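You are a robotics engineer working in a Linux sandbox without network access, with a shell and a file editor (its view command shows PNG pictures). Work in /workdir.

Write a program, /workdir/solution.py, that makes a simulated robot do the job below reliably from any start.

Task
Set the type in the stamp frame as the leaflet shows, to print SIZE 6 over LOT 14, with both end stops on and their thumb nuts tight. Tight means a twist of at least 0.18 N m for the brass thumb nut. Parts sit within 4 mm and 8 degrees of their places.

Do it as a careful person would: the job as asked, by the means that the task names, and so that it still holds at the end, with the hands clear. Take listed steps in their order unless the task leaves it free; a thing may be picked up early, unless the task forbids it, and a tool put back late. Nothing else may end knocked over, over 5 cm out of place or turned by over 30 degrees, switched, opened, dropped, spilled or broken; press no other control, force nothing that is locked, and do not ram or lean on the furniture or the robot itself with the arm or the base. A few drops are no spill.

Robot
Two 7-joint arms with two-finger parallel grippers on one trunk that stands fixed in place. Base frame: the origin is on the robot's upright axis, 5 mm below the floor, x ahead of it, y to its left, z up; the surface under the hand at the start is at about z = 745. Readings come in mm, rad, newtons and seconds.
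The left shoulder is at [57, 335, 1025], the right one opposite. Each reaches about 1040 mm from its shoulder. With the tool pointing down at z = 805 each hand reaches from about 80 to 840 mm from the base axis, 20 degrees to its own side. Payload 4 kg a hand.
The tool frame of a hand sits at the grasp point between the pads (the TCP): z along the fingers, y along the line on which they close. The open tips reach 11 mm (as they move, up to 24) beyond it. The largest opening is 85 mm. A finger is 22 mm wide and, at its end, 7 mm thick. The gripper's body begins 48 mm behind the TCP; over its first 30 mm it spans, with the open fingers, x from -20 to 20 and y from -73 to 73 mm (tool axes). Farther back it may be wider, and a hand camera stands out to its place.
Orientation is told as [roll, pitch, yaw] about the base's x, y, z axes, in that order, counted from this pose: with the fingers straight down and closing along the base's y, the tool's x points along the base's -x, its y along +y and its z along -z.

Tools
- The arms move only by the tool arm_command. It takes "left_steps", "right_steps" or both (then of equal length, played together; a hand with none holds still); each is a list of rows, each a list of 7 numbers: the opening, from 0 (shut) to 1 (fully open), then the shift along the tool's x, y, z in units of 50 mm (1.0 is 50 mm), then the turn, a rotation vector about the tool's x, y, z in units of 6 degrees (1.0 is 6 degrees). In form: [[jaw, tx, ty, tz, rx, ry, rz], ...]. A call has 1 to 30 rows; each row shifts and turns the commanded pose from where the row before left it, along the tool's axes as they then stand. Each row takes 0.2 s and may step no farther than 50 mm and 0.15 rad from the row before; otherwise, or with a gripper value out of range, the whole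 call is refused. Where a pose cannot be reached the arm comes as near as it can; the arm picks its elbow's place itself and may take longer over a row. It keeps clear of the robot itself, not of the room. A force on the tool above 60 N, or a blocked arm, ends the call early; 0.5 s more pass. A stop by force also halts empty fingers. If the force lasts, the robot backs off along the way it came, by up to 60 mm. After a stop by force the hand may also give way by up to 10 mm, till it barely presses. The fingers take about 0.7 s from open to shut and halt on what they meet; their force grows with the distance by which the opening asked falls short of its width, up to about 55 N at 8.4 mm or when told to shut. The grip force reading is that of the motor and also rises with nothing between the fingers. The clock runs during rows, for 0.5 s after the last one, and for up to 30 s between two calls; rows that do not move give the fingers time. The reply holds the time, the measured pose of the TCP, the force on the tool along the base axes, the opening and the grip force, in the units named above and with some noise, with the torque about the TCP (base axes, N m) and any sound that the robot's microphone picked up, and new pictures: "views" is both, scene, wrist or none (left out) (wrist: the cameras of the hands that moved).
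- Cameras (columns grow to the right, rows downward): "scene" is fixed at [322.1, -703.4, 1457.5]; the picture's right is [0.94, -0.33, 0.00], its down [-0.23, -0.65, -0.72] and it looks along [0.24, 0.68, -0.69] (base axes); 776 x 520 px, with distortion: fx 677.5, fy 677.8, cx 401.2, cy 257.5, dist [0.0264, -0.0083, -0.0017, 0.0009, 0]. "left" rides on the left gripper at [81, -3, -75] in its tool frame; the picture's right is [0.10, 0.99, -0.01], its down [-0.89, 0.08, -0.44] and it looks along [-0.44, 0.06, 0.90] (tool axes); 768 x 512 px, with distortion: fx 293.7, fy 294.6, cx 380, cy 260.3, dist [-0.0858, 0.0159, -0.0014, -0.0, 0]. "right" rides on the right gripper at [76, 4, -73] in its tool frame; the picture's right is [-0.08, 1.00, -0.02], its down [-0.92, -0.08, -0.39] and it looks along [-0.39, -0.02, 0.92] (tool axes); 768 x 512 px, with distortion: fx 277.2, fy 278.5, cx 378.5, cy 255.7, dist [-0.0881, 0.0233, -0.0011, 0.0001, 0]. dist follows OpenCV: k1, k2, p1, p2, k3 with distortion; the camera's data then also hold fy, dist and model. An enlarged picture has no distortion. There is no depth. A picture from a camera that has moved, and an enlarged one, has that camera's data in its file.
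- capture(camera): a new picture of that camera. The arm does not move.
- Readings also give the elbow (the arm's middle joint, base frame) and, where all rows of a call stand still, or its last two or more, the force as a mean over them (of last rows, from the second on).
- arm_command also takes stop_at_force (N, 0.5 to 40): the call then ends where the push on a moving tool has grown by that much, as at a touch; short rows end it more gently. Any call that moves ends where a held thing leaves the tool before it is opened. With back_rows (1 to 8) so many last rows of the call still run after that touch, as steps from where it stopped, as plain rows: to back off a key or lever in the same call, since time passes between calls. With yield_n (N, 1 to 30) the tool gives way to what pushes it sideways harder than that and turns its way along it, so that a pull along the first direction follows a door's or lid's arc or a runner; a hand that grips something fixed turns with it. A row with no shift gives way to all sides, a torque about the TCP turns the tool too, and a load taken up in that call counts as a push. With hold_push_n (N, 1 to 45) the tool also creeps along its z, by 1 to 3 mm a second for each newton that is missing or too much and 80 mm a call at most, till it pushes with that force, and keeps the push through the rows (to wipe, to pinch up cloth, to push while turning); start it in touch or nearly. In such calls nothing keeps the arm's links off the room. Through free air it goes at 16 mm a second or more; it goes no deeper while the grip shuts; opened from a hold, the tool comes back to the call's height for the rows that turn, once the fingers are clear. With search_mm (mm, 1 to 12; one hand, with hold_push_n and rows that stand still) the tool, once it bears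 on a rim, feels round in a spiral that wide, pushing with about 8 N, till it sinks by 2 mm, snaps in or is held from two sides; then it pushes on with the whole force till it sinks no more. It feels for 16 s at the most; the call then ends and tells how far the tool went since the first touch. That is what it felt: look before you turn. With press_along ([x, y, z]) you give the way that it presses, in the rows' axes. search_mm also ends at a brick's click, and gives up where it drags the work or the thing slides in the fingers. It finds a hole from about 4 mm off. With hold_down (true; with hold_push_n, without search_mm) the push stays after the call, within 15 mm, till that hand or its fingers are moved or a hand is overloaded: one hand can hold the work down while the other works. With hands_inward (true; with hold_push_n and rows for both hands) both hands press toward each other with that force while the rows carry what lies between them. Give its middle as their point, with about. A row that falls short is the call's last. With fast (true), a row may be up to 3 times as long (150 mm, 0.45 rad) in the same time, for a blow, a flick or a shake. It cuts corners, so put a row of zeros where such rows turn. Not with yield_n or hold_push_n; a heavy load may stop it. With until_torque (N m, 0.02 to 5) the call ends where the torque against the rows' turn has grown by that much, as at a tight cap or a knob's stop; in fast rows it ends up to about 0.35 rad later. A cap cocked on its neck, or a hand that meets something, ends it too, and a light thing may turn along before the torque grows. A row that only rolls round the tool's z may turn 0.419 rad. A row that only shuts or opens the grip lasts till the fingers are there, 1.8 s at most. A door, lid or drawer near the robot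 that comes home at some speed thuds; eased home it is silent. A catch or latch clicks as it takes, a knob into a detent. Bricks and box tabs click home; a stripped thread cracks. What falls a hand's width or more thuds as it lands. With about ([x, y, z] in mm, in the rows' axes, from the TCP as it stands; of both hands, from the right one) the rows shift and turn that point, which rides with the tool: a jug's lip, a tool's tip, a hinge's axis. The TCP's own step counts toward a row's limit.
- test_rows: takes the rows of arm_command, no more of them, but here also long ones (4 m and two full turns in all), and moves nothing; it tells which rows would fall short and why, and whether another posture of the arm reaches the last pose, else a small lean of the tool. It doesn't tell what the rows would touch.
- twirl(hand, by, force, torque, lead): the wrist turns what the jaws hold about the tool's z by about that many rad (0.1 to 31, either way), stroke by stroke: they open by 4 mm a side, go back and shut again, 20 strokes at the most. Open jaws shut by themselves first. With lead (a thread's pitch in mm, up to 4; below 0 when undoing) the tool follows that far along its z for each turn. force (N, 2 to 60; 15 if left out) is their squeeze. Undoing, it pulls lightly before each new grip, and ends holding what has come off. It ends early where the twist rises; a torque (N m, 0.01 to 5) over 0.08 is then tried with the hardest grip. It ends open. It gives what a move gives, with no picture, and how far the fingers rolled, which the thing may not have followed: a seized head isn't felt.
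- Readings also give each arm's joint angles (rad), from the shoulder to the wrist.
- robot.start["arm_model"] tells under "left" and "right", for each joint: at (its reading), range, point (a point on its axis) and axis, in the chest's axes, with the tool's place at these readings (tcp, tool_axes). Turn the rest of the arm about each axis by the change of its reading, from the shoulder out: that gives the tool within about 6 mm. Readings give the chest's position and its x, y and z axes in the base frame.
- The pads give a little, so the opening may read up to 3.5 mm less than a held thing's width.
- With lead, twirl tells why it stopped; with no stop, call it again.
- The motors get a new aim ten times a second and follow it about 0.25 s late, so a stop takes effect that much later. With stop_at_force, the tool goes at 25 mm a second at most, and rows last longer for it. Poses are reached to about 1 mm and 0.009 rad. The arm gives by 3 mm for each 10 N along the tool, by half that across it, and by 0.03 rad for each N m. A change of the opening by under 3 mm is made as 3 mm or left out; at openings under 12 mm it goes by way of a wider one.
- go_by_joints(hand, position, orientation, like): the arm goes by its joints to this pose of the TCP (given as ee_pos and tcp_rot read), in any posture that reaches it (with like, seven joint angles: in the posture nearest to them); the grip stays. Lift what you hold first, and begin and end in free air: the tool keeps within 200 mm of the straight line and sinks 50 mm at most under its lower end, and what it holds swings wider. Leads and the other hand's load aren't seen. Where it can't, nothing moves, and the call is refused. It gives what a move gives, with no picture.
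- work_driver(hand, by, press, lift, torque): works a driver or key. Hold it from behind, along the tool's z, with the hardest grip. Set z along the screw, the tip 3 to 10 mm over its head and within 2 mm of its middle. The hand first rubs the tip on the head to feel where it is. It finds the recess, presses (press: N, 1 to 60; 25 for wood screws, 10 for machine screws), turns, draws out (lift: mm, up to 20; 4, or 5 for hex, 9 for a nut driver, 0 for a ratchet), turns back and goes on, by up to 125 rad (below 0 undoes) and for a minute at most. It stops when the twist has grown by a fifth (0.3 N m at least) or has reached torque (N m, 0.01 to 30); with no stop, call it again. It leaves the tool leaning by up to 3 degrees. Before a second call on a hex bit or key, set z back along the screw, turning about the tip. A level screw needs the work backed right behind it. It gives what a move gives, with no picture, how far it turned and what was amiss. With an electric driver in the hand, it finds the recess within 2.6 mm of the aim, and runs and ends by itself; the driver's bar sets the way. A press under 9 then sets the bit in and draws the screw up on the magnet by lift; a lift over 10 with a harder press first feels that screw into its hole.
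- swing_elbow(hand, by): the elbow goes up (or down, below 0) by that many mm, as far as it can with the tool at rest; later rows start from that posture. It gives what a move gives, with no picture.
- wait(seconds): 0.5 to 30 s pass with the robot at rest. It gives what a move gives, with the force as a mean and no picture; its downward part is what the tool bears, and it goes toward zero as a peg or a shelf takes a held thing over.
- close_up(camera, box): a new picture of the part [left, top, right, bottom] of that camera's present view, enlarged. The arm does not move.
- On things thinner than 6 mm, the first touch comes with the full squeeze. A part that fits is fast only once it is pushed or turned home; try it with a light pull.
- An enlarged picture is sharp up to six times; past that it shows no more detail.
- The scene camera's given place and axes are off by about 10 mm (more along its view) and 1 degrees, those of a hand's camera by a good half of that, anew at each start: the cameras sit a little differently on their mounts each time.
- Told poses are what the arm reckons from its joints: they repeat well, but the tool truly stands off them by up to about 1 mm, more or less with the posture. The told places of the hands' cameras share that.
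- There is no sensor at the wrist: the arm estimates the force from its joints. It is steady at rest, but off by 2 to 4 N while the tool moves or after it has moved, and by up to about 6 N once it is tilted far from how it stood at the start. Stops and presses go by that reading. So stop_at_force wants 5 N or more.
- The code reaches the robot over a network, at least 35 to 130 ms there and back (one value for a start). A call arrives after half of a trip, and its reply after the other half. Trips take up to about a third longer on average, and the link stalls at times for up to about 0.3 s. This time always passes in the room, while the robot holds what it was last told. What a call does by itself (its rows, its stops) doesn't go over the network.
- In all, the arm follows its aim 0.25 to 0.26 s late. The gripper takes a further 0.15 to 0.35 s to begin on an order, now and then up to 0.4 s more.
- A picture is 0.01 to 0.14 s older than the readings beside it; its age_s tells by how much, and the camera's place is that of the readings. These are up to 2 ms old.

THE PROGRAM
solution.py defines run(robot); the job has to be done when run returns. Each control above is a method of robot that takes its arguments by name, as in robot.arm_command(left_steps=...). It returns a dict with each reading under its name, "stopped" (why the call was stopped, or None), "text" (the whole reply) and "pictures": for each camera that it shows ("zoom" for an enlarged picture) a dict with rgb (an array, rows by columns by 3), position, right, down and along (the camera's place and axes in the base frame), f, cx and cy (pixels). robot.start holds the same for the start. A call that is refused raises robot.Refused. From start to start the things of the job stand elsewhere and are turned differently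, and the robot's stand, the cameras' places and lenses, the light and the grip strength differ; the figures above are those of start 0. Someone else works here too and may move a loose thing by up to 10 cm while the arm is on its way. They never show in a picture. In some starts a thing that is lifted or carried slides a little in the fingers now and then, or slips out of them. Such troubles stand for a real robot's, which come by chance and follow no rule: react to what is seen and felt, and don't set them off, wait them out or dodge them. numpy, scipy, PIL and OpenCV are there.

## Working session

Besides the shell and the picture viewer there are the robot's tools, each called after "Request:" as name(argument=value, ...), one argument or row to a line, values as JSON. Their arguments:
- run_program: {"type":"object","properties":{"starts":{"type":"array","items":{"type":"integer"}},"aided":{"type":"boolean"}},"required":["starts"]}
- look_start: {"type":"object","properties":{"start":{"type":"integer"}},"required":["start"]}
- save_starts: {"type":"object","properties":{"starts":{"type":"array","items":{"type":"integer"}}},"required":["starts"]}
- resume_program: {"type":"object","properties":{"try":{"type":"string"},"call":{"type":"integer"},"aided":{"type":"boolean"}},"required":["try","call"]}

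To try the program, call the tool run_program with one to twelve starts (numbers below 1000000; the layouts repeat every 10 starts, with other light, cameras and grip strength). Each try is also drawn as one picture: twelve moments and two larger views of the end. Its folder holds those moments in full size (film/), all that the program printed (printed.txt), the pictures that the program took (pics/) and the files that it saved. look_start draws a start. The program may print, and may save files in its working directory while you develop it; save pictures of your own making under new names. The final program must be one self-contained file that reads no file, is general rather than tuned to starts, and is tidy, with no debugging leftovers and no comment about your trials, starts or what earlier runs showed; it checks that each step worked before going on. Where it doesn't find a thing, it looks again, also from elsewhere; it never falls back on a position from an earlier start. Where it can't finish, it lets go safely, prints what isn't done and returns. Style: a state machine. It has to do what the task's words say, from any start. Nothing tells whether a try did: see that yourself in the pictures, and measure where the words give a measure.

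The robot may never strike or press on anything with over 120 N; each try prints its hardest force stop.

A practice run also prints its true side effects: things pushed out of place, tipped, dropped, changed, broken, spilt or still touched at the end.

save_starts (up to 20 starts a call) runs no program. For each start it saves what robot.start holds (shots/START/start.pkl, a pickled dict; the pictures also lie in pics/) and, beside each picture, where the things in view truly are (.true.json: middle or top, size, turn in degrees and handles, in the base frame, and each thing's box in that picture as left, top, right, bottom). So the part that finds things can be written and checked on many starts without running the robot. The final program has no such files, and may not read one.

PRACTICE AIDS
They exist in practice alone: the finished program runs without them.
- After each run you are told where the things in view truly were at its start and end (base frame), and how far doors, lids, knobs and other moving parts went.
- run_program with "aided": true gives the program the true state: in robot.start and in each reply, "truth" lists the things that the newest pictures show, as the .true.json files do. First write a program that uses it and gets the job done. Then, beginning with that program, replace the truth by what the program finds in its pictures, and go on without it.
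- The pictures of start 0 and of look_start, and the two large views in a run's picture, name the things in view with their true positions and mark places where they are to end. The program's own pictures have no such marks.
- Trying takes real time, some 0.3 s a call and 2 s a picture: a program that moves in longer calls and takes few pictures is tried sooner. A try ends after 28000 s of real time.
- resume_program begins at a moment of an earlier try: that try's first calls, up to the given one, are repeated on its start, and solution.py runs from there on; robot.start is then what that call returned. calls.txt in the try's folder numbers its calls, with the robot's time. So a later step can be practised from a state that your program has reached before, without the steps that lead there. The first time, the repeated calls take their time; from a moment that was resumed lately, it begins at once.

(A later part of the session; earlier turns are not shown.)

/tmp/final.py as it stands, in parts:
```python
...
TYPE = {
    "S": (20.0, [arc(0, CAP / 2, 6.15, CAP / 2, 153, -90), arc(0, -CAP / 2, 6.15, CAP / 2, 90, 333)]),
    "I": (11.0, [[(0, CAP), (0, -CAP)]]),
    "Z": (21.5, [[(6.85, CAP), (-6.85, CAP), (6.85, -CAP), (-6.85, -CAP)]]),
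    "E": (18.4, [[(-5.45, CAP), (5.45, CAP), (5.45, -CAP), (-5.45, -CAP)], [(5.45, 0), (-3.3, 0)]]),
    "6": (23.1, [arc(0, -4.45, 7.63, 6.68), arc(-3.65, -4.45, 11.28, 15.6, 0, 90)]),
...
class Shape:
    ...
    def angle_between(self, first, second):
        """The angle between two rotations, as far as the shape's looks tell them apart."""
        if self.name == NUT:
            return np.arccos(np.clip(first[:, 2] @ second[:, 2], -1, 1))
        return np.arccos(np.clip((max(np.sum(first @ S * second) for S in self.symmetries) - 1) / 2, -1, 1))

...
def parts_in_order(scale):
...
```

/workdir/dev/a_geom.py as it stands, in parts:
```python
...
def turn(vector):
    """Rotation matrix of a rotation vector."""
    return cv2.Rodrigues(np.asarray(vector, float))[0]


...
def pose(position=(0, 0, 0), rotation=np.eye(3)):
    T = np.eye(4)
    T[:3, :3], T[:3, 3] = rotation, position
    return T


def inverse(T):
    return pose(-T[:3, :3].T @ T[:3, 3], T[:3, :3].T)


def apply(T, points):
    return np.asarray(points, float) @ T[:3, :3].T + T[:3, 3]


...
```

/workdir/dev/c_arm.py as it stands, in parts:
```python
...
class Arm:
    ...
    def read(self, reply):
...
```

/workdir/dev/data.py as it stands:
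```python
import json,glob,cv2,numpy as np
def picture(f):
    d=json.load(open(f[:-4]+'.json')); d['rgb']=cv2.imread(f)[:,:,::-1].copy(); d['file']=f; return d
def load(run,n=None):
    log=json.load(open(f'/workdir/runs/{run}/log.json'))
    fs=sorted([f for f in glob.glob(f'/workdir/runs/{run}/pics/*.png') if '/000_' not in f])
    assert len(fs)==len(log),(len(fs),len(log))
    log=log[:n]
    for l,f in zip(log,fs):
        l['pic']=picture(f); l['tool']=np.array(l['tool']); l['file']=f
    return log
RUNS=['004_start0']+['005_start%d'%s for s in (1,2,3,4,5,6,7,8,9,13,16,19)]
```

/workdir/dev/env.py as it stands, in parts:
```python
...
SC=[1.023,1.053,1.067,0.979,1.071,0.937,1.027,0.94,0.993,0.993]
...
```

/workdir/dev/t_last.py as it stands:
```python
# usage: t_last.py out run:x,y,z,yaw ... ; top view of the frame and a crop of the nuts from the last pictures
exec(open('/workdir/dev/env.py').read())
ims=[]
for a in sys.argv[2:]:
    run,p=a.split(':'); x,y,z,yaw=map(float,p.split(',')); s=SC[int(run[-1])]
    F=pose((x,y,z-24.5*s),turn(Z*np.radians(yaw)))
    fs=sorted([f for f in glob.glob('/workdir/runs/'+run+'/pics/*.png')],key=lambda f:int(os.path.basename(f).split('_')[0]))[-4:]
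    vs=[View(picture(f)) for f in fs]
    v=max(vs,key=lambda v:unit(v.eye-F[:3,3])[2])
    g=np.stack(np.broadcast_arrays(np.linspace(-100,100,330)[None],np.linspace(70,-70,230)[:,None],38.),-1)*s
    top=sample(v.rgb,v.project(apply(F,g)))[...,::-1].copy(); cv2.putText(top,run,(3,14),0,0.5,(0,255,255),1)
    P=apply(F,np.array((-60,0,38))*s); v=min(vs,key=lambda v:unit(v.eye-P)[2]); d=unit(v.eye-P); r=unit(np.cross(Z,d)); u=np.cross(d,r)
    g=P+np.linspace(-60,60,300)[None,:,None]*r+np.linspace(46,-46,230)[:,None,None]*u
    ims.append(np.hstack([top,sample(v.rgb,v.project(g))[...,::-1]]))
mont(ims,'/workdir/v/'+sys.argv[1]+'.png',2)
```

Request:
run_program(
  starts=[106,107,108,109,110,111],
  aided=false,
)

```text
start 106: the program ran to its end; ended at 964 s after 511 calls; force stops 0; side effects: none; picture: runs/031_start106/film.png
truly, at the start (base frame, mm): stamp frame middle [541.0, 72.0, 761.0], turned -169.0 degrees; letter s block middle [843.0, -98.0, 746.0], turned -174.0 degrees; letter i block middle [615.0, -88.0, 757.0], turned 81.0 degrees; letter z block middle [743.0, -163.0, 757.0], turned -121.0 degrees; letter e block middle [524.0, 313.0, 748.0], turned -114.0 degrees; wide spacer middle [678.0, 419.0, 755.0], turned 99.0 degrees; figure six block middle [709.0, -316.0, 748.0], turned -40.0 degrees; letter l block middle [830.0, 380.0, 748.0], turned 10.0 degrees; letter o block middle [457.0, 231.0, 748.0], turned 2.0 degrees; letter t block middle [757.0, 421.0, 757.0], turned -20.0 degrees; narrow spacer middle [583.0, -37.0, 746.0], turned 9.0 degrees; figure one block middle [708.0, 110.0, 748.0], turned 165.0 degrees; figure four block middle [508.0, -197.0, 748.0], turned -34.0 degrees; end stop middle [424.0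, 285.0, 746.0], turned -11.0 degrees; end stop middle [768.0, 133.0, 746.0], turned -26.0 degrees; brass thumb nut middle [614.0, 393.0, 750.0], turned 178.0 degrees
truly, at the end (base frame, mm): stamp frame middle [542.0, 72.0, 761.0], turned -169.0 degrees; letter s block middle [482.0, 27.0, 763.0], turned -169.0 degrees; letter i block middle [498.0, 30.0, 763.0], turned 11.0 degrees; letter z block middle [514.0, 34.0, 763.0], turned -169.0 degrees; letter e block middle [534.0, 38.0, 763.0], turned -169.0 degrees; wide spacer middle [555.0, 42.0, 761.0], turned 11.0 degrees; figure six block middle [579.0, 47.0, 763.0], turned -169.0 degrees; letter l block middle [468.0, 90.0, 763.0], turned -169.0 degrees; letter o block middle [490.0, 94.0, 763.0], turned 11.0 degrees; letter t block middle [514.0, 99.0, 763.0], turned -169.0 degrees; narrow spacer middle [532.0, 102.0, 761.0], turned 11.0 degrees; figure one block middle [546.0, 105.0, 763.0], turned -169.0 degrees; figure four block middle [566.0, 109.0, 763.0], turned -169.0 degrees; end stop middle [597.0, 116.0, 761.0], turned 10.0 degrees; end stop middle [609.0, 53.0, 761.0], turned 11.0 degrees; brass thumb nut middle [596.0, 116.0, 778.0], turned 173.0 degrees
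Looking again for the S.
SIZE 6 over LOT 14 is set and both nuts are tight.

start 107: the program ran to its end; ended at 1057 s after 547 calls; force stops 0; side effects: none; picture: runs/031_start107/film.png
truly, at the start (base frame, mm): stamp frame middle [550.0, 64.0, 761.0], turned -86.0 degrees; letter s block middle [708.0, -12.0, 750.0], turned -61.0 degrees; letter i block middle [775.0, 142.0, 750.0], turned -10.0 degrees; letter z block middle [688.0, 313.0, 757.0], turned -136.0 degrees; letter e block middle [674.0, -74.0, 757.0], turned -113.0 degrees; wide spacer middle [721.0, 66.0, 748.0], turned 73.0 degrees; figure six block middle [453.0, -95.0, 750.0], turned 31.0 degrees; letter l block middle [411.0, 165.0, 750.0], turned -143.0 degrees; letter o block middle [783.0, -235.0, 750.0], turned -31.0 degrees; letter t block middle [523.0, 294.0, 750.0], turned -113.0 degrees; narrow spacer middle [764.0, -107.0, 748.0], turned 29.0 degrees; figure one block middle [737.0, 308.0, 757.0], turned -17.0 degrees; figure four block middle [507.0, -305.0, 750.0], turned -167.0 degrees; end stop middle [698.0, 203.0, 756.0], turned -1.0 degrees; end stop middle [449.0, 58.0, 748.0], turned -78.0 degrees; brass thumb nut middle [777.0, 255.0, 744.0], turned -83.0 degrees
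truly, at the end (base frame, mm): stamp frame middle [551.0, 64.0, 761.0], turned -86.0 degrees; letter s block middle [584.0, 4.0, 764.0], turned -86.0 degrees; letter i block middle [584.0, 19.0, 764.0], turned -86.0 degrees; letter z block middle [583.0, 34.0, 764.0], turned -86.0 degrees; letter e block middle [581.0, 53.0, 764.0], turned -86.0 degrees; wide spacer middle [580.0, 73.0, 762.0], turned 94.0 degrees; figure six block middle [578.0, 95.0, 764.0], turned -86.0 degrees; letter l block middle [526.0, -1.0, 764.0], turned -86.0 degrees; letter o block middle [525.0, 19.0, 764.0], turned 94.0 degrees; letter t block middle [524.0, 42.0, 764.0], turned -86.0 degrees; narrow spacer middle [522.0, 58.0, 762.0], turned -86.0 degrees; figure one block middle [521.0, 72.0, 764.0], turned -86.0 degrees; figure four block middle [520.0, 90.0, 764.0], turned -86.0 degrees; end stop middle [517.0, 119.0, 762.0], turned -86.0 degrees; end stop middle [576.0, 122.0, 762.0], turned -86.0 degrees; brass thumb nut middle [518.0, 118.0, 777.0], turned 11.0 degrees
Looking again for the I.
SIZE 6 over LOT 14 is set and both nuts are tight.

start 108: the program ran to its end; ended at 1062 s after 526 calls; force stops 0; side effects: none; picture: runs/031_start108/film.png
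truly, at the start (base frame, mm): stamp frame middle [578.0, 139.0, 763.0], turned -73.0 degrees; letter s block middle [575.0, -138.0, 759.0], turned -162.0 degrees; letter i block middle [772.0, 63.0, 751.0], turned -168.0 degrees; letter z block middle [723.0, -247.0, 751.0], turned -19.0 degrees; letter e block middle [705.0, 199.0, 751.0], turned 17.0 degrees; wide spacer middle [524.0, 320.0, 752.0], turned 28.0 degrees; figure six block middle [444.0, -109.0, 751.0], turned 49.0 degrees; letter l block middle [648.0, 348.0, 759.0], turned -33.0 degrees; letter o block middle [525.0, -44.0, 751.0], turned -169.0 degrees; letter t block middle [717.0, 140.0, 751.0], turned -147.0 degrees; narrow spacer middle [836.0, -211.0, 749.0], turned 100.0 degrees; figure one block middle [783.0, 183.0, 751.0], turned -134.0 degrees; figure four block middle [723.0, -145.0, 759.0], turned 14.0 degrees; end stop middle [700.0, 381.0, 757.0], turned 35.0 degrees; end stop middle [856.0, -143.0, 749.0], turned -176.0 degrees; brass thumb nut middle [582.0, 440.0, 753.0], turned 123.0 degrees
truly, at the end (base frame, mm): stamp frame middle [578.0, 141.0, 763.0], turned -70.0 degrees; letter s block middle [630.0, 90.0, 766.0], turned -70.0 degrees; letter i block middle [624.0, 105.0, 766.0], turned 110.0 degrees; letter z block middle [619.0, 120.0, 766.0], turned -70.0 degrees; letter e block middle [612.0, 139.0, 766.0], turned -70.0 degrees; wide spacer middle [605.0, 158.0, 764.0], turned -70.0 degrees; figure six block middle [597.0, 181.0, 766.0], turned -70.0 degrees; letter l block middle [573.0, 68.0, 766.0], turned -70.0 degrees; letter o block middle [565.0, 88.0, 766.0], turned -70.0 degrees; letter t block middle [557.0, 111.0, 766.0], turned -70.0 degrees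; narrow spacer middle [551.0, 127.0, 764.0], turned 110.0 degrees; figure one block middle [546.0, 141.0, 766.0], turned -70.0 degrees; figure four block middle [539.0, 159.0, 766.0], turned -70.0 degrees; end stop middle [587.0, 207.0, 764.0], turned -70.0 degrees; end stop middle [529.0, 186.0, 764.0], turned -70.0 degrees; brass thumb nut middle [587.0, 208.0, 780.0], turned -27.0 degrees
Looking again for the Z.
SIZE 6 over LOT 14 is set and both nuts are tight.

start 109: the program ran to its end; ended at 937 s after 505 calls; force stops 0; side effects: none; picture: runs/031_start109/film.png
truly, at the start (base frame, mm): stamp frame middle [479.0, 57.0, 754.0], turned -178.0 degrees; letter s block middle [643.0, -53.0, 750.0], turned 80.0 degrees; letter i block middle [647.0, 138.0, 742.0], turned -25.0 degrees; letter z block middle [711.0, 107.0, 742.0], turned 31.0 degrees; letter e block middle [763.0, 341.0, 750.0], turned 22.0 degrees; wide spacer middle [816.0, 339.0, 746.0], turned 28.0 degrees; figure six block middle [838.0, -218.0, 742.0], turned 173.0 degrees; letter l block middle [614.0, 65.0, 742.0], turned 153.0 degrees; letter o block middle [449.0, 200.0, 742.0], turned -161.0 degrees; letter t block middle [721.0, 45.0, 742.0], turned -171.0 degrees; narrow spacer middle [787.0, -281.0, 740.0], turned 169.0 degrees; figure one block middle [655.0, -1.0, 742.0], turned 88.0 degrees; figure four block middle [432.0, -218.0, 742.0], turned -108.0 degrees; end stop middle [629.0, 393.0, 748.0], turned 2.0 degrees; end stop middle [436.0, -153.0, 740.0], turned 118.0 degrees; brass thumb nut middle [741.0, 233.0, 744.0], turned 152.0 degrees
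truly, at the end (base frame, mm): stamp frame middle [480.0, 57.0, 754.0], turned -178.0 degrees; letter s block middle [415.0, 24.0, 757.0], turned -178.0 degrees; letter i block middle [431.0, 24.0, 757.0], turned 2.0 degrees; letter z block middle [447.0, 25.0, 757.0], turned 2.0 degrees; letter e block middle [467.0, 26.0, 757.0], turned -178.0 degrees; wide spacer middle [488.0, 26.0, 755.0], turned -178.0 degrees; figure six block middle [511.0, 28.0, 757.0], turned -178.0 degrees; letter l block middle [412.0, 85.0, 757.0], turned -178.0 degrees; letter o block middle [433.0, 87.0, 757.0], turned -178.0 degrees; letter t block middle [457.0, 87.0, 757.0], turned -178.0 degrees; narrow spacer middle [475.0, 87.0, 755.0], turned -178.0 degrees; figure one block middle [489.0, 89.0, 757.0], turned -178.0 degrees; figure four block middle [508.0, 89.0, 757.0], turned -178.0 degrees; end stop middle [539.0, 90.0, 755.0], turned 2.0 degrees; end stop middle [539.0, 28.0, 755.0], turned -178.0 degrees; brass thumb nut middle [538.0, 90.0, 771.0], turned -29.0 degrees
SIZE 6 over LOT 14 is set and both nuts are tight.

start 110: the program ran to its end; ended at 1128 s after 542 calls; force stops 0; side effects: none; picture: runs/031_start110/film.png
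truly, at the start (base frame, mm): stamp frame middle [558.0, 12.0, 770.0], turned -88.0 degrees; letter s block middle [678.0, -339.0, 765.0], turned 113.0 degrees; letter i block middle [456.0, 116.0, 757.0], turned 155.0 degrees; letter z block middle [433.0, 49.0, 757.0], turned 27.0 degrees; letter e block middle [799.0, 149.0, 757.0], turned 173.0 degrees; wide spacer middle [836.0, 228.0, 755.0], turned 87.0 degrees; figure six block middle [411.0, -153.0, 757.0], turned 68.0 degrees; letter l block middle [737.0, 110.0, 765.0], turned -10.0 degrees; letter o block middle [689.0, -36.0, 757.0], turned 147.0 degrees; letter t block middle [699.0, 39.0, 757.0], turned -177.0 degrees; narrow spacer middle [746.0, -15.0, 755.0], turned 106.0 degrees; figure one block middle [711.0, 269.0, 765.0], turned 42.0 degrees; figure four block middle [444.0, -46.0, 757.0], turned -81.0 degrees; end stop middle [775.0, 281.0, 762.0], turned 8.0 degrees; end stop middle [497.0, -342.0, 755.0], turned -90.0 degrees; brass thumb nut middle [751.0, 182.0, 758.0], turned -99.0 degrees
truly, at the end (base frame, mm): stamp frame middle [558.0, 13.0, 770.0], turned -87.0 degrees; letter s block middle [593.0, -53.0, 772.0], turned 93.0 degrees; letter i block middle [593.0, -37.0, 772.0], turned 93.0 degrees; letter z block middle [591.0, -21.0, 772.0], turned 93.0 degrees; letter e block middle [591.0, 0.0, 772.0], turned -87.0 degrees; wide spacer middle [589.0, 22.0, 770.0], turned 93.0 degrees; figure six block middle [588.0, 46.0, 772.0], turned -87.0 degrees; letter l block middle [530.0, -58.0, 772.0], turned -87.0 degrees; letter o block middle [529.0, -36.0, 772.0], turned 93.0 degrees; letter t block middle [528.0, -11.0, 772.0], turned -87.0 degrees; narrow spacer middle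 [527.0, 7.0, 770.0], turned -87.0 degrees; figure one block middle [526.0, 21.0, 772.0], turned -87.0 degrees; figure four block middle [524.0, 41.0, 772.0], turned -87.0 degrees; end stop middle [586.0, 75.0, 770.0], turned -87.0 degrees; end stop middle [523.0, 73.0, 770.0], turned -87.0 degrees; brass thumb nut middle [586.0, 76.0, 786.0], turned -6.0 degrees
Looking again for the end stop.
SIZE 6 over LOT 14 is set and both nuts are tight.

start 111: the program ran to its end; ended at 1158 s after 569 calls; force stops 0; side effects: none; picture: runs/031_start111/film.png
truly, at the start (base frame, mm): stamp frame middle [544.0, -19.0, 770.0], turned -90.0 degrees; letter s block middle [876.0, -205.0, 757.0], turned -65.0 degrees; letter i block middle [650.0, 3.0, 757.0], turned 33.0 degrees; letter z block middle [739.0, -162.0, 765.0], turned -13.0 degrees; letter e block middle [697.0, 232.0, 765.0], turned 92.0 degrees; wide spacer middle [618.0, 315.0, 763.0], turned 52.0 degrees; figure six block middle [715.0, 38.0, 757.0], turned 5.0 degrees; letter l block middle [657.0, 85.0, 757.0], turned -24.0 degrees; letter o block middle [494.0, 184.0, 757.0], turned -157.0 degrees; letter t block middle [582.0, 155.0, 762.0], turned -54.0 degrees; narrow spacer middle [652.0, -62.0, 755.0], turned 12.0 degrees; figure one block middle [694.0, 315.0, 765.0], turned -88.0 degrees; figure four block middle [769.0, -251.0, 765.0], turned -64.0 degrees; end stop middle [771.0, 161.0, 763.0], turned 127.0 degrees; end stop middle [537.0, -328.0, 755.0], turned -177.0 degrees; brass thumb nut middle [662.0, 309.0, 759.0], turned -36.0 degrees
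truly, at the end (base frame, mm): stamp frame middle [544.0, -19.0, 770.0], turned -90.0 degrees; letter s block middle [577.0, -88.0, 773.0], turned -90.0 degrees; letter i block middle [577.0, -72.0, 773.0], turned -90.0 degrees; letter z block middle [577.0, -55.0, 773.0], turned 90.0 degrees; letter e block middle [577.0, -34.0, 773.0], turned -90.0 degrees; wide spacer middle [577.0, -12.0, 771.0], turned -90.0 degrees; figure six block middle [576.0, 13.0, 773.0], turned -90.0 degrees; letter l block middle [512.0, -90.0, 773.0], turned -90.0 degrees; letter o block middle [512.0, -68.0, 773.0], turned -90.0 degrees; letter t block middle [511.0, -42.0, 773.0], turned -90.0 degrees; narrow spacer middle [512.0, -23.0, 771.0], turned 90.0 degrees; figure one block middle [512.0, -9.0, 773.0], turned -90.0 degrees; figure four block middle [511.0, 12.0, 773.0], turned -90.0 degrees; end stop middle [577.0, 44.0, 771.0], turned 91.0 degrees; end stop middle [511.0, 45.0, 771.0], turned -90.0 degrees; brass thumb nut middle [576.0, 44.0, 788.0], turned -39.0 degrees
The 6 slipped out of the fingers.
Looking again for the 6.
Looking again for the 6.
SIZE 6 over LOT 14 is set and both nuts are tight.
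```

```bash
cd /workdir && cat > dev/t_truth.py <<'E'
# stdin lines: start; frame x y z yaw; then 15 things x y z yaw
exec(open('/workdir/dev/env.py').read())
for l in sys.stdin:
    n,*r=l.split(';'); A=np.array([[float(v) for v in q.split()] for q in r]); s=SC[int(n)%10]
    F=pose(A[0,:3],turn(Z*np.radians(A[0,3]))); P=apply(inverse(F),A[1:,:3]); ps=parts_in_order(s); E=[];G=[]
    for i,(p,a) in enumerate(zip(P,A[1:,3])):
        seat=min((q.seat for q in ps if q.shape.name==ps[i].shape.name),key=lambda T:abs(T[1,3]-p[1]))
        e=p+24.5*s*Z-seat[:3,3]-1.25*s*Z*(ps[i].shape.name in TYPE); E.append(np.linalg.norm(e))
        G.append(np.degrees(ps[i].shape.angle_between(turn(Z*np.radians(a-A[0,3])),np.eye(3))))
    print(n,'worst place error %.1f mm, worst turn %.0f deg, listed nut dz %.1f'%(max(E),max(G),e[2]))
E
python3 dev/t_truth.py <<'E'
106;542 72 761 -169;482 27 763 -169;498 30 763 11;514 34 763 -169;534 38 763 -169;555 42 761 11;579 47 763 -169;468 90 763 -169;490 94 763 11;514 99 763 -169;532 102 761 11;546 105 763 -169;566 109 763 -169;597 116 761 10;609 53 761 11;596 116 778 173
107;551 64 761 -86;584 4 764 -86;584 19 764 -86;583 34 764 -86;581 53 764 -86;580 73 762 94;578 95 764 -86;526 -1 764 -86;525 19 764 94;524 42 764 -86;522 58 762 -86;521 72 764 -86;520 90 764 -86;517 119 762 -86;576 122 762 -86;518 118 777 11
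108;578 141 763 -70;630 90 766 -70;624 105 766 110;619 120 766 -70;612 139 766 -70;605 158 764 -70;597 181 766 -70;573 68 766 -70;565 88 766 -70;557 111 766 -70;551 127 764 110;546 141 766 -70;539 159 766 -70;587 207 764 -70;529 186 764 -70;587 208 780 -27
109;480 57 754 -178;415 24 757 -178;431 24 757 2;447 25 757 2;467 26 757 -178;488 26 755 -178;511 28 757 -178;412 85 757 -178;433 87 757 -178;457 87 757 -178;475 87 755 -178;489 89 757 -178;508 89 757 -178;539 90 755 2;539 28 755 -178;538 90 771 -29
110;558 13 770 -87;593 -53 772 93;593 -37 772 93;591 -21 772 93;591 0 772 -87;589 22 770 93;588 46 772 -87;530 -58 772 -87;529 -36 772 93;528 -11 772 -87;527 7 770 -87;526 21 772 -87;524 41 772 -87;586 75 770 -87;523 73 770 -87;586 76 786 -6
111;544 -19 770 -90;577 -88 773 -90;577 -72 773 -90;577 -55 773 90;577 -34 773 -90;577 -12 771 -90;576 13 773 -90;512 -90 773 -90;512 -68 773 -90;511 -42 773 -90;512 -23 771 90;512 -9 773 -90;511 12 773 -90;577 44 771 91;511 45 771 -90;576 44 788 -39
E
python3 dev/t_last.py last2 031_start106:542,72,761,-169 031_start107:551,64,761,-86 031_start108:578,141,763,-70 031_start109:480,57,754,-178 031_start110:558,13,770,-87 031_start111:544,-19,770,-90
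```

```text
106 worst place error 1.3 mm, worst turn 1 deg, listed nut dz 0.1
107 worst place error 1.4 mm, worst turn 0 deg, listed nut dz 0.5
108 worst place error 1.2 mm, worst turn 0 deg, listed nut dz 0.6
109 worst place error 1.7 mm, worst turn 0 deg, listed nut dz 0.6
110 worst place error 1.2 mm, worst turn 0 deg, listed nut dz -0.9
111 worst place error 1.1 mm, worst turn 1 deg, listed nut dz 0.6
```

View /workdir/v/last2.png

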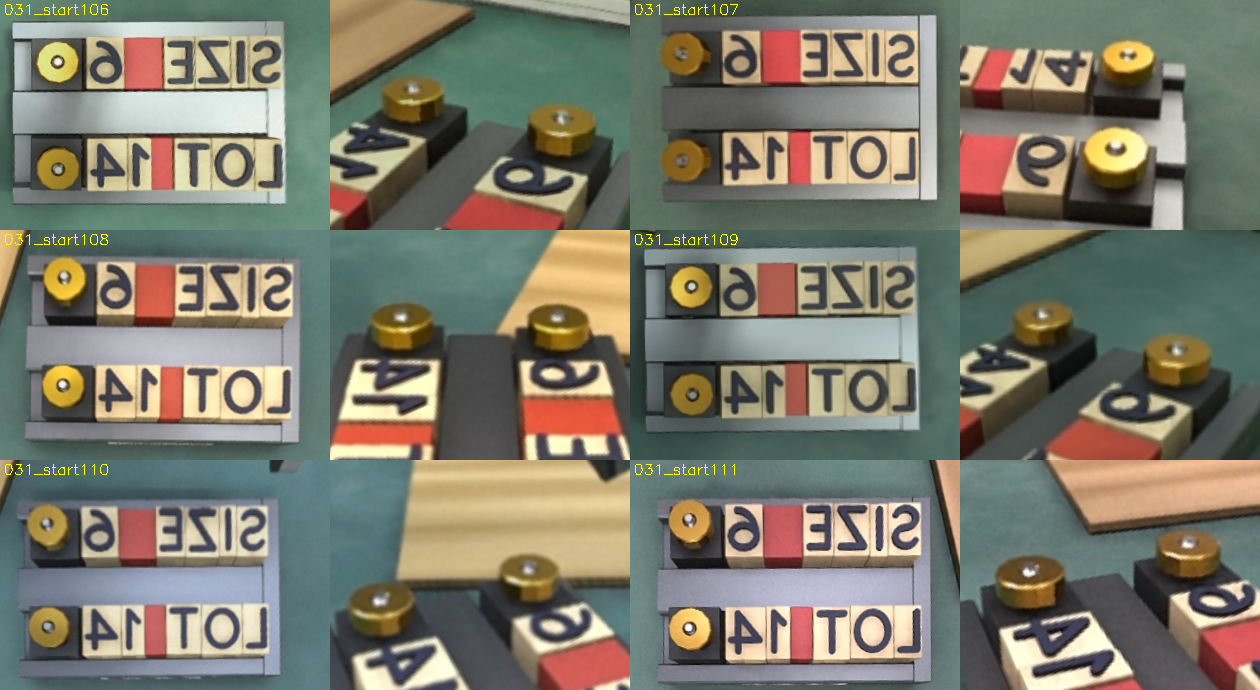

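Request:
run_program(
  starts=[112,113,114,115,116,117],
  aided=false,
)

```text
start 112: the program ran to its end; ended at 1150 s after 584 calls; force stops 0; side effects: none; picture: runs/032_start112/film.png
truly, at the start (base frame, mm): stamp frame middle [519.0, 59.0, 759.0], turned -157.0 degrees; letter s block middle [731.0, 83.0, 745.0], turned -89.0 degrees; letter i block middle [548.0, -170.0, 753.0], turned -155.0 degrees; letter z block middle [714.0, -80.0, 753.0], turned -56.0 degrees; letter e block middle [739.0, 264.0, 753.0], turned -38.0 degrees; wide spacer middle [455.0, 194.0, 743.0], turned -82.0 degrees; figure six block middle [679.0, 107.0, 745.0], turned -145.0 degrees; letter l block middle [506.0, 322.0, 745.0], turned -65.0 degrees; letter o block middle [628.0, -232.0, 753.0], turned 76.0 degrees; letter t block middle [752.0, 137.0, 745.0], turned 67.0 degrees; narrow spacer middle [762.0, 33.0, 743.0], turned 26.0 degrees; figure one block middle [703.0, 360.0, 753.0], turned -134.0 degrees; figure four block middle [848.0, -215.0, 745.0], turned 176.0 degrees; end stop middle [712.0, 9.0, 743.0], turned 79.0 degrees; end stop middle [410.0, -286.0, 743.0], turned -7.0 degrees; brass thumb nut middle [372.0, 236.0, 739.0], turned -17.0 degrees
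truly, at the end (base frame, mm): stamp frame middle [520.0, 60.0, 759.0], turned -157.0 degrees; letter s block middle [468.0, 2.0, 761.0], turned -157.0 degrees; letter i block middle [483.0, 8.0, 761.0], turned -157.0 degrees; letter z block middle [499.0, 15.0, 761.0], turned -157.0 degrees; letter e block middle [519.0, 23.0, 761.0], turned -157.0 degrees; wide spacer middle [540.0, 33.0, 759.0], turned -157.0 degrees; figure six block middle [563.0, 43.0, 761.0], turned -157.0 degrees; letter l block middle [441.0, 62.0, 761.0], turned -157.0 degrees; letter o block middle [462.0, 72.0, 761.0], turned 23.0 degrees; letter t block middle [485.0, 81.0, 761.0], turned -157.0 degrees; narrow spacer middle [503.0, 89.0, 759.0], turned 23.0 degrees; figure one block middle [517.0, 95.0, 761.0], turned -157.0 degrees; figure four block middle [536.0, 103.0, 761.0], turned -157.0 degrees; end stop middle [592.0, 54.0, 759.0], turned 23.0 degrees; end stop middle [567.0, 116.0, 759.0], turned 23.0 degrees; brass thumb nut middle [566.0, 116.0, 776.0], turned 84.0 degrees
SIZE 6 over LOT 14 is set and both nuts are tight.

start 113: the program ran to its end; ended at 1061 s after 567 calls; force stops 0; side effects: none; picture: runs/032_start113/film.png
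truly, at the start (base frame, mm): stamp frame middle [593.0, 96.0, 767.0], turned -82.0 degrees; letter s block middle [725.0, 105.0, 754.0], turned -81.0 degrees; letter i block middle [729.0, -9.0, 754.0], turned 22.0 degrees; letter z block middle [584.0, -277.0, 754.0], turned 96.0 degrees; letter e block middle [600.0, 348.0, 762.0], turned 39.0 degrees; wide spacer middle [733.0, 52.0, 753.0], turned -89.0 degrees; figure six block middle [633.0, 240.0, 762.0], turned 67.0 degrees; letter l block middle [828.0, 364.0, 754.0], turned -58.0 degrees; letter o block middle [405.0, 20.0, 754.0], turned -140.0 degrees; letter t block middle [682.0, 374.0, 762.0], turned 88.0 degrees; narrow spacer middle [774.0, -180.0, 753.0], turned 110.0 degrees; figure one block middle [724.0, 154.0, 754.0], turned -176.0 degrees; figure four block middle [824.0, -195.0, 754.0], turned -7.0 degrees; end stop middle [430.0, 231.0, 753.0], turned -122.0 degrees; end stop middle [392.0, -48.0, 753.0], turned 158.0 degrees; brass thumb nut middle [526.0, 322.0, 756.0], turned 47.0 degrees
truly, at the end (base frame, mm): stamp frame middle [593.0, 96.0, 767.0], turned -82.0 degrees; letter s block middle [633.0, 36.0, 769.0], turned -82.0 degrees; letter i block middle [630.0, 51.0, 769.0], turned -82.0 degrees; letter z block middle [628.0, 67.0, 769.0], turned 98.0 degrees; letter e block middle [625.0, 87.0, 769.0], turned -82.0 degrees; wide spacer middle [623.0, 107.0, 767.0], turned -82.0 degrees; figure six block middle [619.0, 130.0, 769.0], turned -82.0 degrees; letter l block middle [573.0, 26.0, 769.0], turned -82.0 degrees; letter o block middle [570.0, 47.0, 769.0], turned -82.0 degrees; letter t block middle [566.0, 70.0, 769.0], turned -82.0 degrees; narrow spacer middle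 [564.0, 88.0, 767.0], turned 98.0 degrees; figure one block middle [562.0, 102.0, 769.0], turned -82.0 degrees; figure four block middle [559.0, 121.0, 769.0], turned -82.0 degrees; end stop middle [555.0, 150.0, 767.0], turned -82.0 degrees; end stop middle [615.0, 160.0, 767.0], turned -81.0 degrees; brass thumb nut middle [555.0, 150.0, 783.0], turned -43.0 degrees
SIZE 6 over LOT 14 is set and both nuts are tight.

start 114: the program ran to its end; ended at 1013 s after 516 calls; force stops 0; side effects: none; picture: runs/032_start114/film.png
truly, at the start (base frame, mm): stamp frame middle [507.0, 45.0, 759.0], turned -93.0 degrees; letter s block middle [798.0, -64.0, 746.0], turned 170.0 degrees; letter i block middle [639.0, -62.0, 746.0], turned -102.0 degrees; letter z block middle [702.0, -331.0, 746.0], turned -63.0 degrees; letter e block middle [577.0, 292.0, 746.0], turned -38.0 degrees; wide spacer middle [658.0, 21.0, 744.0], turned -5.0 degrees; figure six block middle [792.0, 3.0, 746.0], turned 12.0 degrees; letter l block middle [808.0, 217.0, 754.0], turned 178.0 degrees; letter o block middle [527.0, -316.0, 746.0], turned -23.0 degrees; letter t block middle [621.0, 185.0, 754.0], turned 93.0 degrees; narrow spacer middle [723.0, -40.0, 744.0], turned -47.0 degrees; figure one block middle [523.0, -137.0, 746.0], turned -157.0 degrees; figure four block middle [762.0, -182.0, 754.0], turned -89.0 degrees; end stop middle [670.0, 311.0, 752.0], turned 101.0 degrees; end stop middle [737.0, 61.0, 744.0], turned 67.0 degrees; brass thumb nut middle [709.0, 346.0, 741.0], turned -3.0 degrees
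truly, at the end (base frame, mm): stamp frame middle [508.0, 46.0, 759.0], turned -92.0 degrees; letter s block middle [538.0, -27.0, 762.0], turned -92.0 degrees; letter i block middle [539.0, -10.0, 762.0], turned -92.0 degrees; letter z block middle [539.0, 7.0, 762.0], turned -92.0 degrees; letter e block middle [540.0, 29.0, 762.0], turned -92.0 degrees; wide spacer middle [542.0, 52.0, 760.0], turned -92.0 degrees; figure six block middle [542.0, 77.0, 762.0], turned -93.0 degrees; letter l block middle [472.0, -25.0, 762.0], turned -92.0 degrees; letter o block middle [472.0, -2.0, 762.0], turned -92.0 degrees; letter t block middle [474.0, 23.0, 762.0], turned -92.0 degrees; narrow spacer middle [474.0, 43.0, 760.0], turned 88.0 degrees; figure one block middle [475.0, 58.0, 762.0], turned -92.0 degrees; figure four block middle [476.0, 79.0, 762.0], turned -93.0 degrees; end stop middle [543.0, 108.0, 760.0], turned 88.0 degrees; end stop middle [477.0, 111.0, 760.0], turned 87.0 degrees; brass thumb nut middle [477.0, 111.0, 777.0], turned -67.0 degrees
Looking again for the narrow spacer.
SIZE 6 over LOT 14 is set and both nuts are tight.

start 115: the program ran to its end; ended at 1095 s after 529 calls; force stops 0; side effects: none; picture: runs/032_start115/film.png
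truly, at the start (base frame, mm): stamp frame middle [518.0, 16.0, 761.0], turned -30.0 degrees; letter s block middle [675.0, 8.0, 749.0], turned -54.0 degrees; letter i block middle [453.0, 155.0, 749.0], turned 92.0 degrees; letter z block middle [574.0, 127.0, 757.0], turned -66.0 degrees; letter e block middle [576.0, 198.0, 757.0], turned -28.0 degrees; wide spacer middle [664.0, -184.0, 755.0], turned 63.0 degrees; figure six block middle [711.0, 254.0, 757.0], turned -55.0 degrees; letter l block middle [781.0, -36.0, 749.0], turned -74.0 degrees; letter o block middle [565.0, -254.0, 754.0], turned 56.0 degrees; letter t block middle [717.0, 348.0, 749.0], turned -71.0 degrees; narrow spacer middle [631.0, -249.0, 755.0], turned -114.0 degrees; figure one block middle [820.0, 266.0, 749.0], turned -135.0 degrees; figure four block middle [533.0, -169.0, 749.0], turned -80.0 degrees; end stop middle [686.0, 187.0, 755.0], turned -112.0 degrees; end stop middle [728.0, -233.0, 755.0], turned 73.0 degrees; brass thumb nut middle [500.0, 245.0, 743.0], turned 27.0 degrees
truly, at the end (base frame, mm): stamp frame middle [519.0, 17.0, 761.0], turned -30.0 degrees; letter s block middle [587.0, 12.0, 763.0], turned -30.0 degrees; letter i block middle [574.0, 18.0, 763.0], turned 150.0 degrees; letter z block middle [561.0, 26.0, 763.0], turned -30.0 degrees; letter e block middle [544.0, 35.0, 763.0], turned -30.0 degrees; wide spacer middle [527.0, 45.0, 761.0], turned 150.0 degrees; figure six block middle [508.0, 56.0, 763.0], turned -30.0 degrees; letter l block middle [559.0, -40.0, 763.0], turned -30.0 degrees; letter o block middle [542.0, -30.0, 763.0], turned -30.0 degrees; letter t block middle [522.0, -18.0, 763.0], turned -30.0 degrees; narrow spacer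 middle [507.0, -11.0, 761.0], turned -30.0 degrees; figure one block middle [496.0, -4.0, 763.0], turned -30.0 degrees; figure four block middle [480.0, 5.0, 763.0], turned -30.0 degrees; end stop middle [484.0, 70.0, 761.0], turned -29.0 degrees; end stop middle [455.0, 20.0, 761.0], turned 151.0 degrees; brass thumb nut middle [455.0, 19.0, 776.0], turned 180.0 degrees
SIZE 6 over LOT 14 is set and both nuts are tight.

start 116: the program ran to its end; ended at 1028 s after 536 calls; force stops 0; side effects: none; picture: runs/032_start116/film.png
truly, at the start (base frame, mm): stamp frame middle [541.0, 72.0, 761.0], turned -169.0 degrees; letter s block middle [841.0, -97.0, 746.0], turned 150.0 degrees; letter i block middle [615.0, -88.0, 757.0], turned 81.0 degrees; letter z block middle [743.0, -163.0, 757.0], turned -121.0 degrees; letter e block middle [524.0, 313.0, 748.0], turned -114.0 degrees; wide spacer middle [678.0, 419.0, 755.0], turned 99.0 degrees; figure six block middle [709.0, -316.0, 748.0], turned -40.0 degrees; letter l block middle [830.0, 380.0, 748.0], turned 10.0 degrees; letter o block middle [457.0, 231.0, 748.0], turned 2.0 degrees; letter t block middle [757.0, 421.0, 757.0], turned -20.0 degrees; narrow spacer middle [583.0, -37.0, 746.0], turned 9.0 degrees; figure one block middle [708.0, 110.0, 748.0], turned 165.0 degrees; figure four block middle [508.0, -197.0, 748.0], turned -34.0 degrees; end stop middle [424.0, 285.0, 746.0], turned -11.0 degrees; end stop middle [768.0, 133.0, 746.0], turned -26.0 degrees; brass thumb nut middle [614.0, 393.0, 750.0], turned 178.0 degrees
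truly, at the end (base frame, mm): stamp frame middle [541.0, 72.0, 761.0], turned -169.0 degrees; letter s block middle [481.0, 27.0, 763.0], turned -169.0 degrees; letter i block middle [496.0, 30.0, 763.0], turned 11.0 degrees; letter z block middle [513.0, 34.0, 763.0], turned -169.0 degrees; letter e block middle [533.0, 38.0, 763.0], turned -169.0 degrees; wide spacer middle [554.0, 42.0, 761.0], turned 11.0 degrees; figure six block middle [578.0, 46.0, 763.0], turned -169.0 degrees; letter l block middle [467.0, 90.0, 763.0], turned -169.0 degrees; letter o block middle [489.0, 94.0, 763.0], turned -169.0 degrees; letter t block middle [513.0, 99.0, 763.0], turned -169.0 degrees; narrow spacer middle [531.0, 103.0, 761.0], turned 11.0 degrees; figure one block middle [545.0, 106.0, 763.0], turned -169.0 degrees; figure four block middle [565.0, 109.0, 763.0], turned -169.0 degrees; end stop middle [596.0, 116.0, 761.0], turned 11.0 degrees; end stop middle [608.0, 52.0, 761.0], turned 11.0 degrees; brass thumb nut middle [608.0, 53.0, 778.0], turned 169.0 degrees
Looking again for the S.
The Z slipped out of the fingers.
Looking again for the Z.
SIZE 6 over LOT 14 is set and both nuts are tight.

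start 117: the program ran to its end; ended at 1001 s after 509 calls; force stops 0; side effects: none; picture: runs/032_start117/film.png
truly, at the start (base frame, mm): stamp frame middle [550.0, 64.0, 761.0], turned -86.0 degrees; letter s block middle [708.0, -12.0, 750.0], turned -61.0 degrees; letter i block middle [775.0, 142.0, 750.0], turned -10.0 degrees; letter z block middle [688.0, 313.0, 757.0], turned -136.0 degrees; letter e block middle [674.0, -74.0, 757.0], turned -113.0 degrees; wide spacer middle [721.0, 66.0, 748.0], turned 73.0 degrees; figure six block middle [453.0, -95.0, 750.0], turned 31.0 degrees; letter l block middle [411.0, 165.0, 750.0], turned -143.0 degrees; letter o block middle [783.0, -235.0, 750.0], turned -31.0 degrees; letter t block middle [523.0, 294.0, 750.0], turned -113.0 degrees; narrow spacer middle [764.0, -107.0, 748.0], turned 29.0 degrees; figure one block middle [737.0, 308.0, 757.0], turned -17.0 degrees; figure four block middle [507.0, -305.0, 750.0], turned -167.0 degrees; end stop middle [698.0, 203.0, 756.0], turned -1.0 degrees; end stop middle [449.0, 58.0, 748.0], turned -78.0 degrees; brass thumb nut middle [777.0, 255.0, 744.0], turned -83.0 degrees
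truly, at the end (base frame, mm): stamp frame middle [551.0, 65.0, 761.0], turned -86.0 degrees; letter s block middle [585.0, 5.0, 764.0], turned -86.0 degrees; letter i block middle [584.0, 20.0, 764.0], turned -86.0 degrees; letter z block middle [583.0, 35.0, 764.0], turned -86.0 degrees; letter e block middle [581.0, 54.0, 764.0], turned -86.0 degrees; wide spacer middle [580.0, 74.0, 762.0], turned 94.0 degrees; figure six block middle [578.0, 96.0, 764.0], turned -86.0 degrees; letter l block middle [527.0, -1.0, 764.0], turned -86.0 degrees; letter o block middle [526.0, 19.0, 764.0], turned -86.0 degrees; letter t block middle [524.0, 42.0, 764.0], turned -86.0 degrees; narrow spacer middle [523.0, 59.0, 762.0], turned -86.0 degrees; figure one block middle [522.0, 72.0, 764.0], turned -86.0 degrees; figure four block middle [520.0, 90.0, 764.0], turned -86.0 degrees; end stop middle [518.0, 118.0, 762.0], turned -86.0 degrees; end stop middle [577.0, 124.0, 762.0], turned -86.0 degrees; brass thumb nut middle [576.0, 123.0, 777.0], turned 43.0 degrees
Looking again for the thumb nut.
SIZE 6 over LOT 14 is set and both nuts are tight.
```

```bash
cd /workdir && python3 dev/t_truth.py <<'E'
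112;520 60 759 -157;468 2 761 -157;483 8 761 -157;499 15 761 -157;519 23 761 -157;540 33 759 -157;563 43 761 -157;441 62 761 -157;462 72 761 23;485 81 761 -157;503 89 759 23;517 95 761 -157;536 103 761 -157;592 54 759 23;567 116 759 23;566 116 776 84
113;593 96 767 -82;633 36 769 -82;630 51 769 -82;628 67 769 98;625 87 769 -82;623 107 767 -82;619 130 769 -82;573 26 769 -82;570 47 769 -82;566 70 769 -82;564 88 767 98;562 102 769 -82;559 121 769 -82;555 150 767 -82;615 160 767 -81;555 150 783 -43
114;508 46 759 -92;538 -27 762 -92;539 -10 762 -92;539 7 762 -92;540 29 762 -92;542 52 760 -92;542 77 762 -93;472 -25 762 -92;472 -2 762 -92;474 23 762 -92;474 43 760 88;475 58 762 -92;476 79 762 -93;543 108 760 88;477 111 760 87;477 111 777 -67
115;519 17 761 -30;587 12 763 -30;574 18 763 150;561 26 763 -30;544 35 763 -30;527 45 761 150;508 56 763 -30;559 -40 763 -30;542 -30 763 -30;522 -18 763 -30;507 -11 761 -30;496 -4 763 -30;480 5 763 -30;484 70 761 -29;455 20 761 151;455 19 776 180
116;541 72 761 -169;481 27 763 -169;496 30 763 11;513 34 763 -169;533 38 763 -169;554 42 761 11;578 46 763 -169;467 90 763 -169;489 94 763 -169;513 99 763 -169;531 103 761 11;545 106 763 -169;565 109 763 -169;596 116 761 11;608 52 761 11;608 53 778 169
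117;551 65 761 -86;585 5 764 -86;584 20 764 -86;583 35 764 -86;581 54 764 -86;580 74 762 94;578 96 764 -86;527 -1 764 -86;526 19 764 -86;524 42 764 -86;523 59 762 -86;522 72 764 -86;520 90 764 -86;518 118 762 -86;577 124 762 -86;576 123 777 43
E
python3 dev/t_last.py last3 032_start112:520,60,759,-157 032_start113:593,96,767,-82 032_start114:508,46,759,-92 032_start115:519,17,761,-30 032_start116:541,72,761,-169 032_start117:551,65,761,-86
md5sum solution.py runs/031_start106/solution.py runs/032_start117/solution.py
```

```text
112 worst place error 1.2 mm, worst turn 0 deg, listed nut dz -0.6
113 worst place error 1.7 mm, worst turn 1 deg, listed nut dz -0.2
114 worst place error 1.5 mm, worst turn 1 deg, listed nut dz 0.3
115 worst place error 1.3 mm, worst turn 1 deg, listed nut dz -0.5
116 worst place error 1.3 mm, worst turn 0 deg, listed nut dz 0.1
117 worst place error 1.5 mm, worst turn 0 deg, listed nut dz 0.5
9ceebdbf438f7cf93f10107034af642b  solution.py
9ceebdbf438f7cf93f10107034af642b  runs/031_start106/solution.py
9ceebdbf438f7cf93f10107034af642b  runs/032_start117/solution.py
```

View /workdir/v/last3.png

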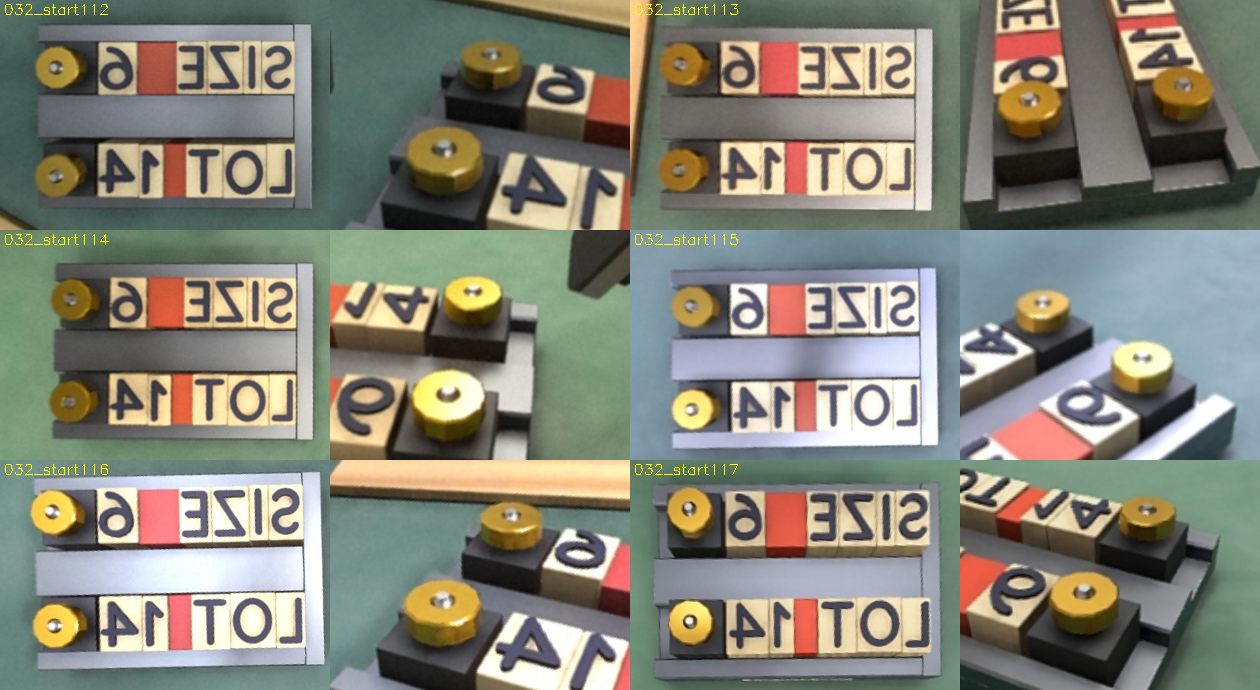

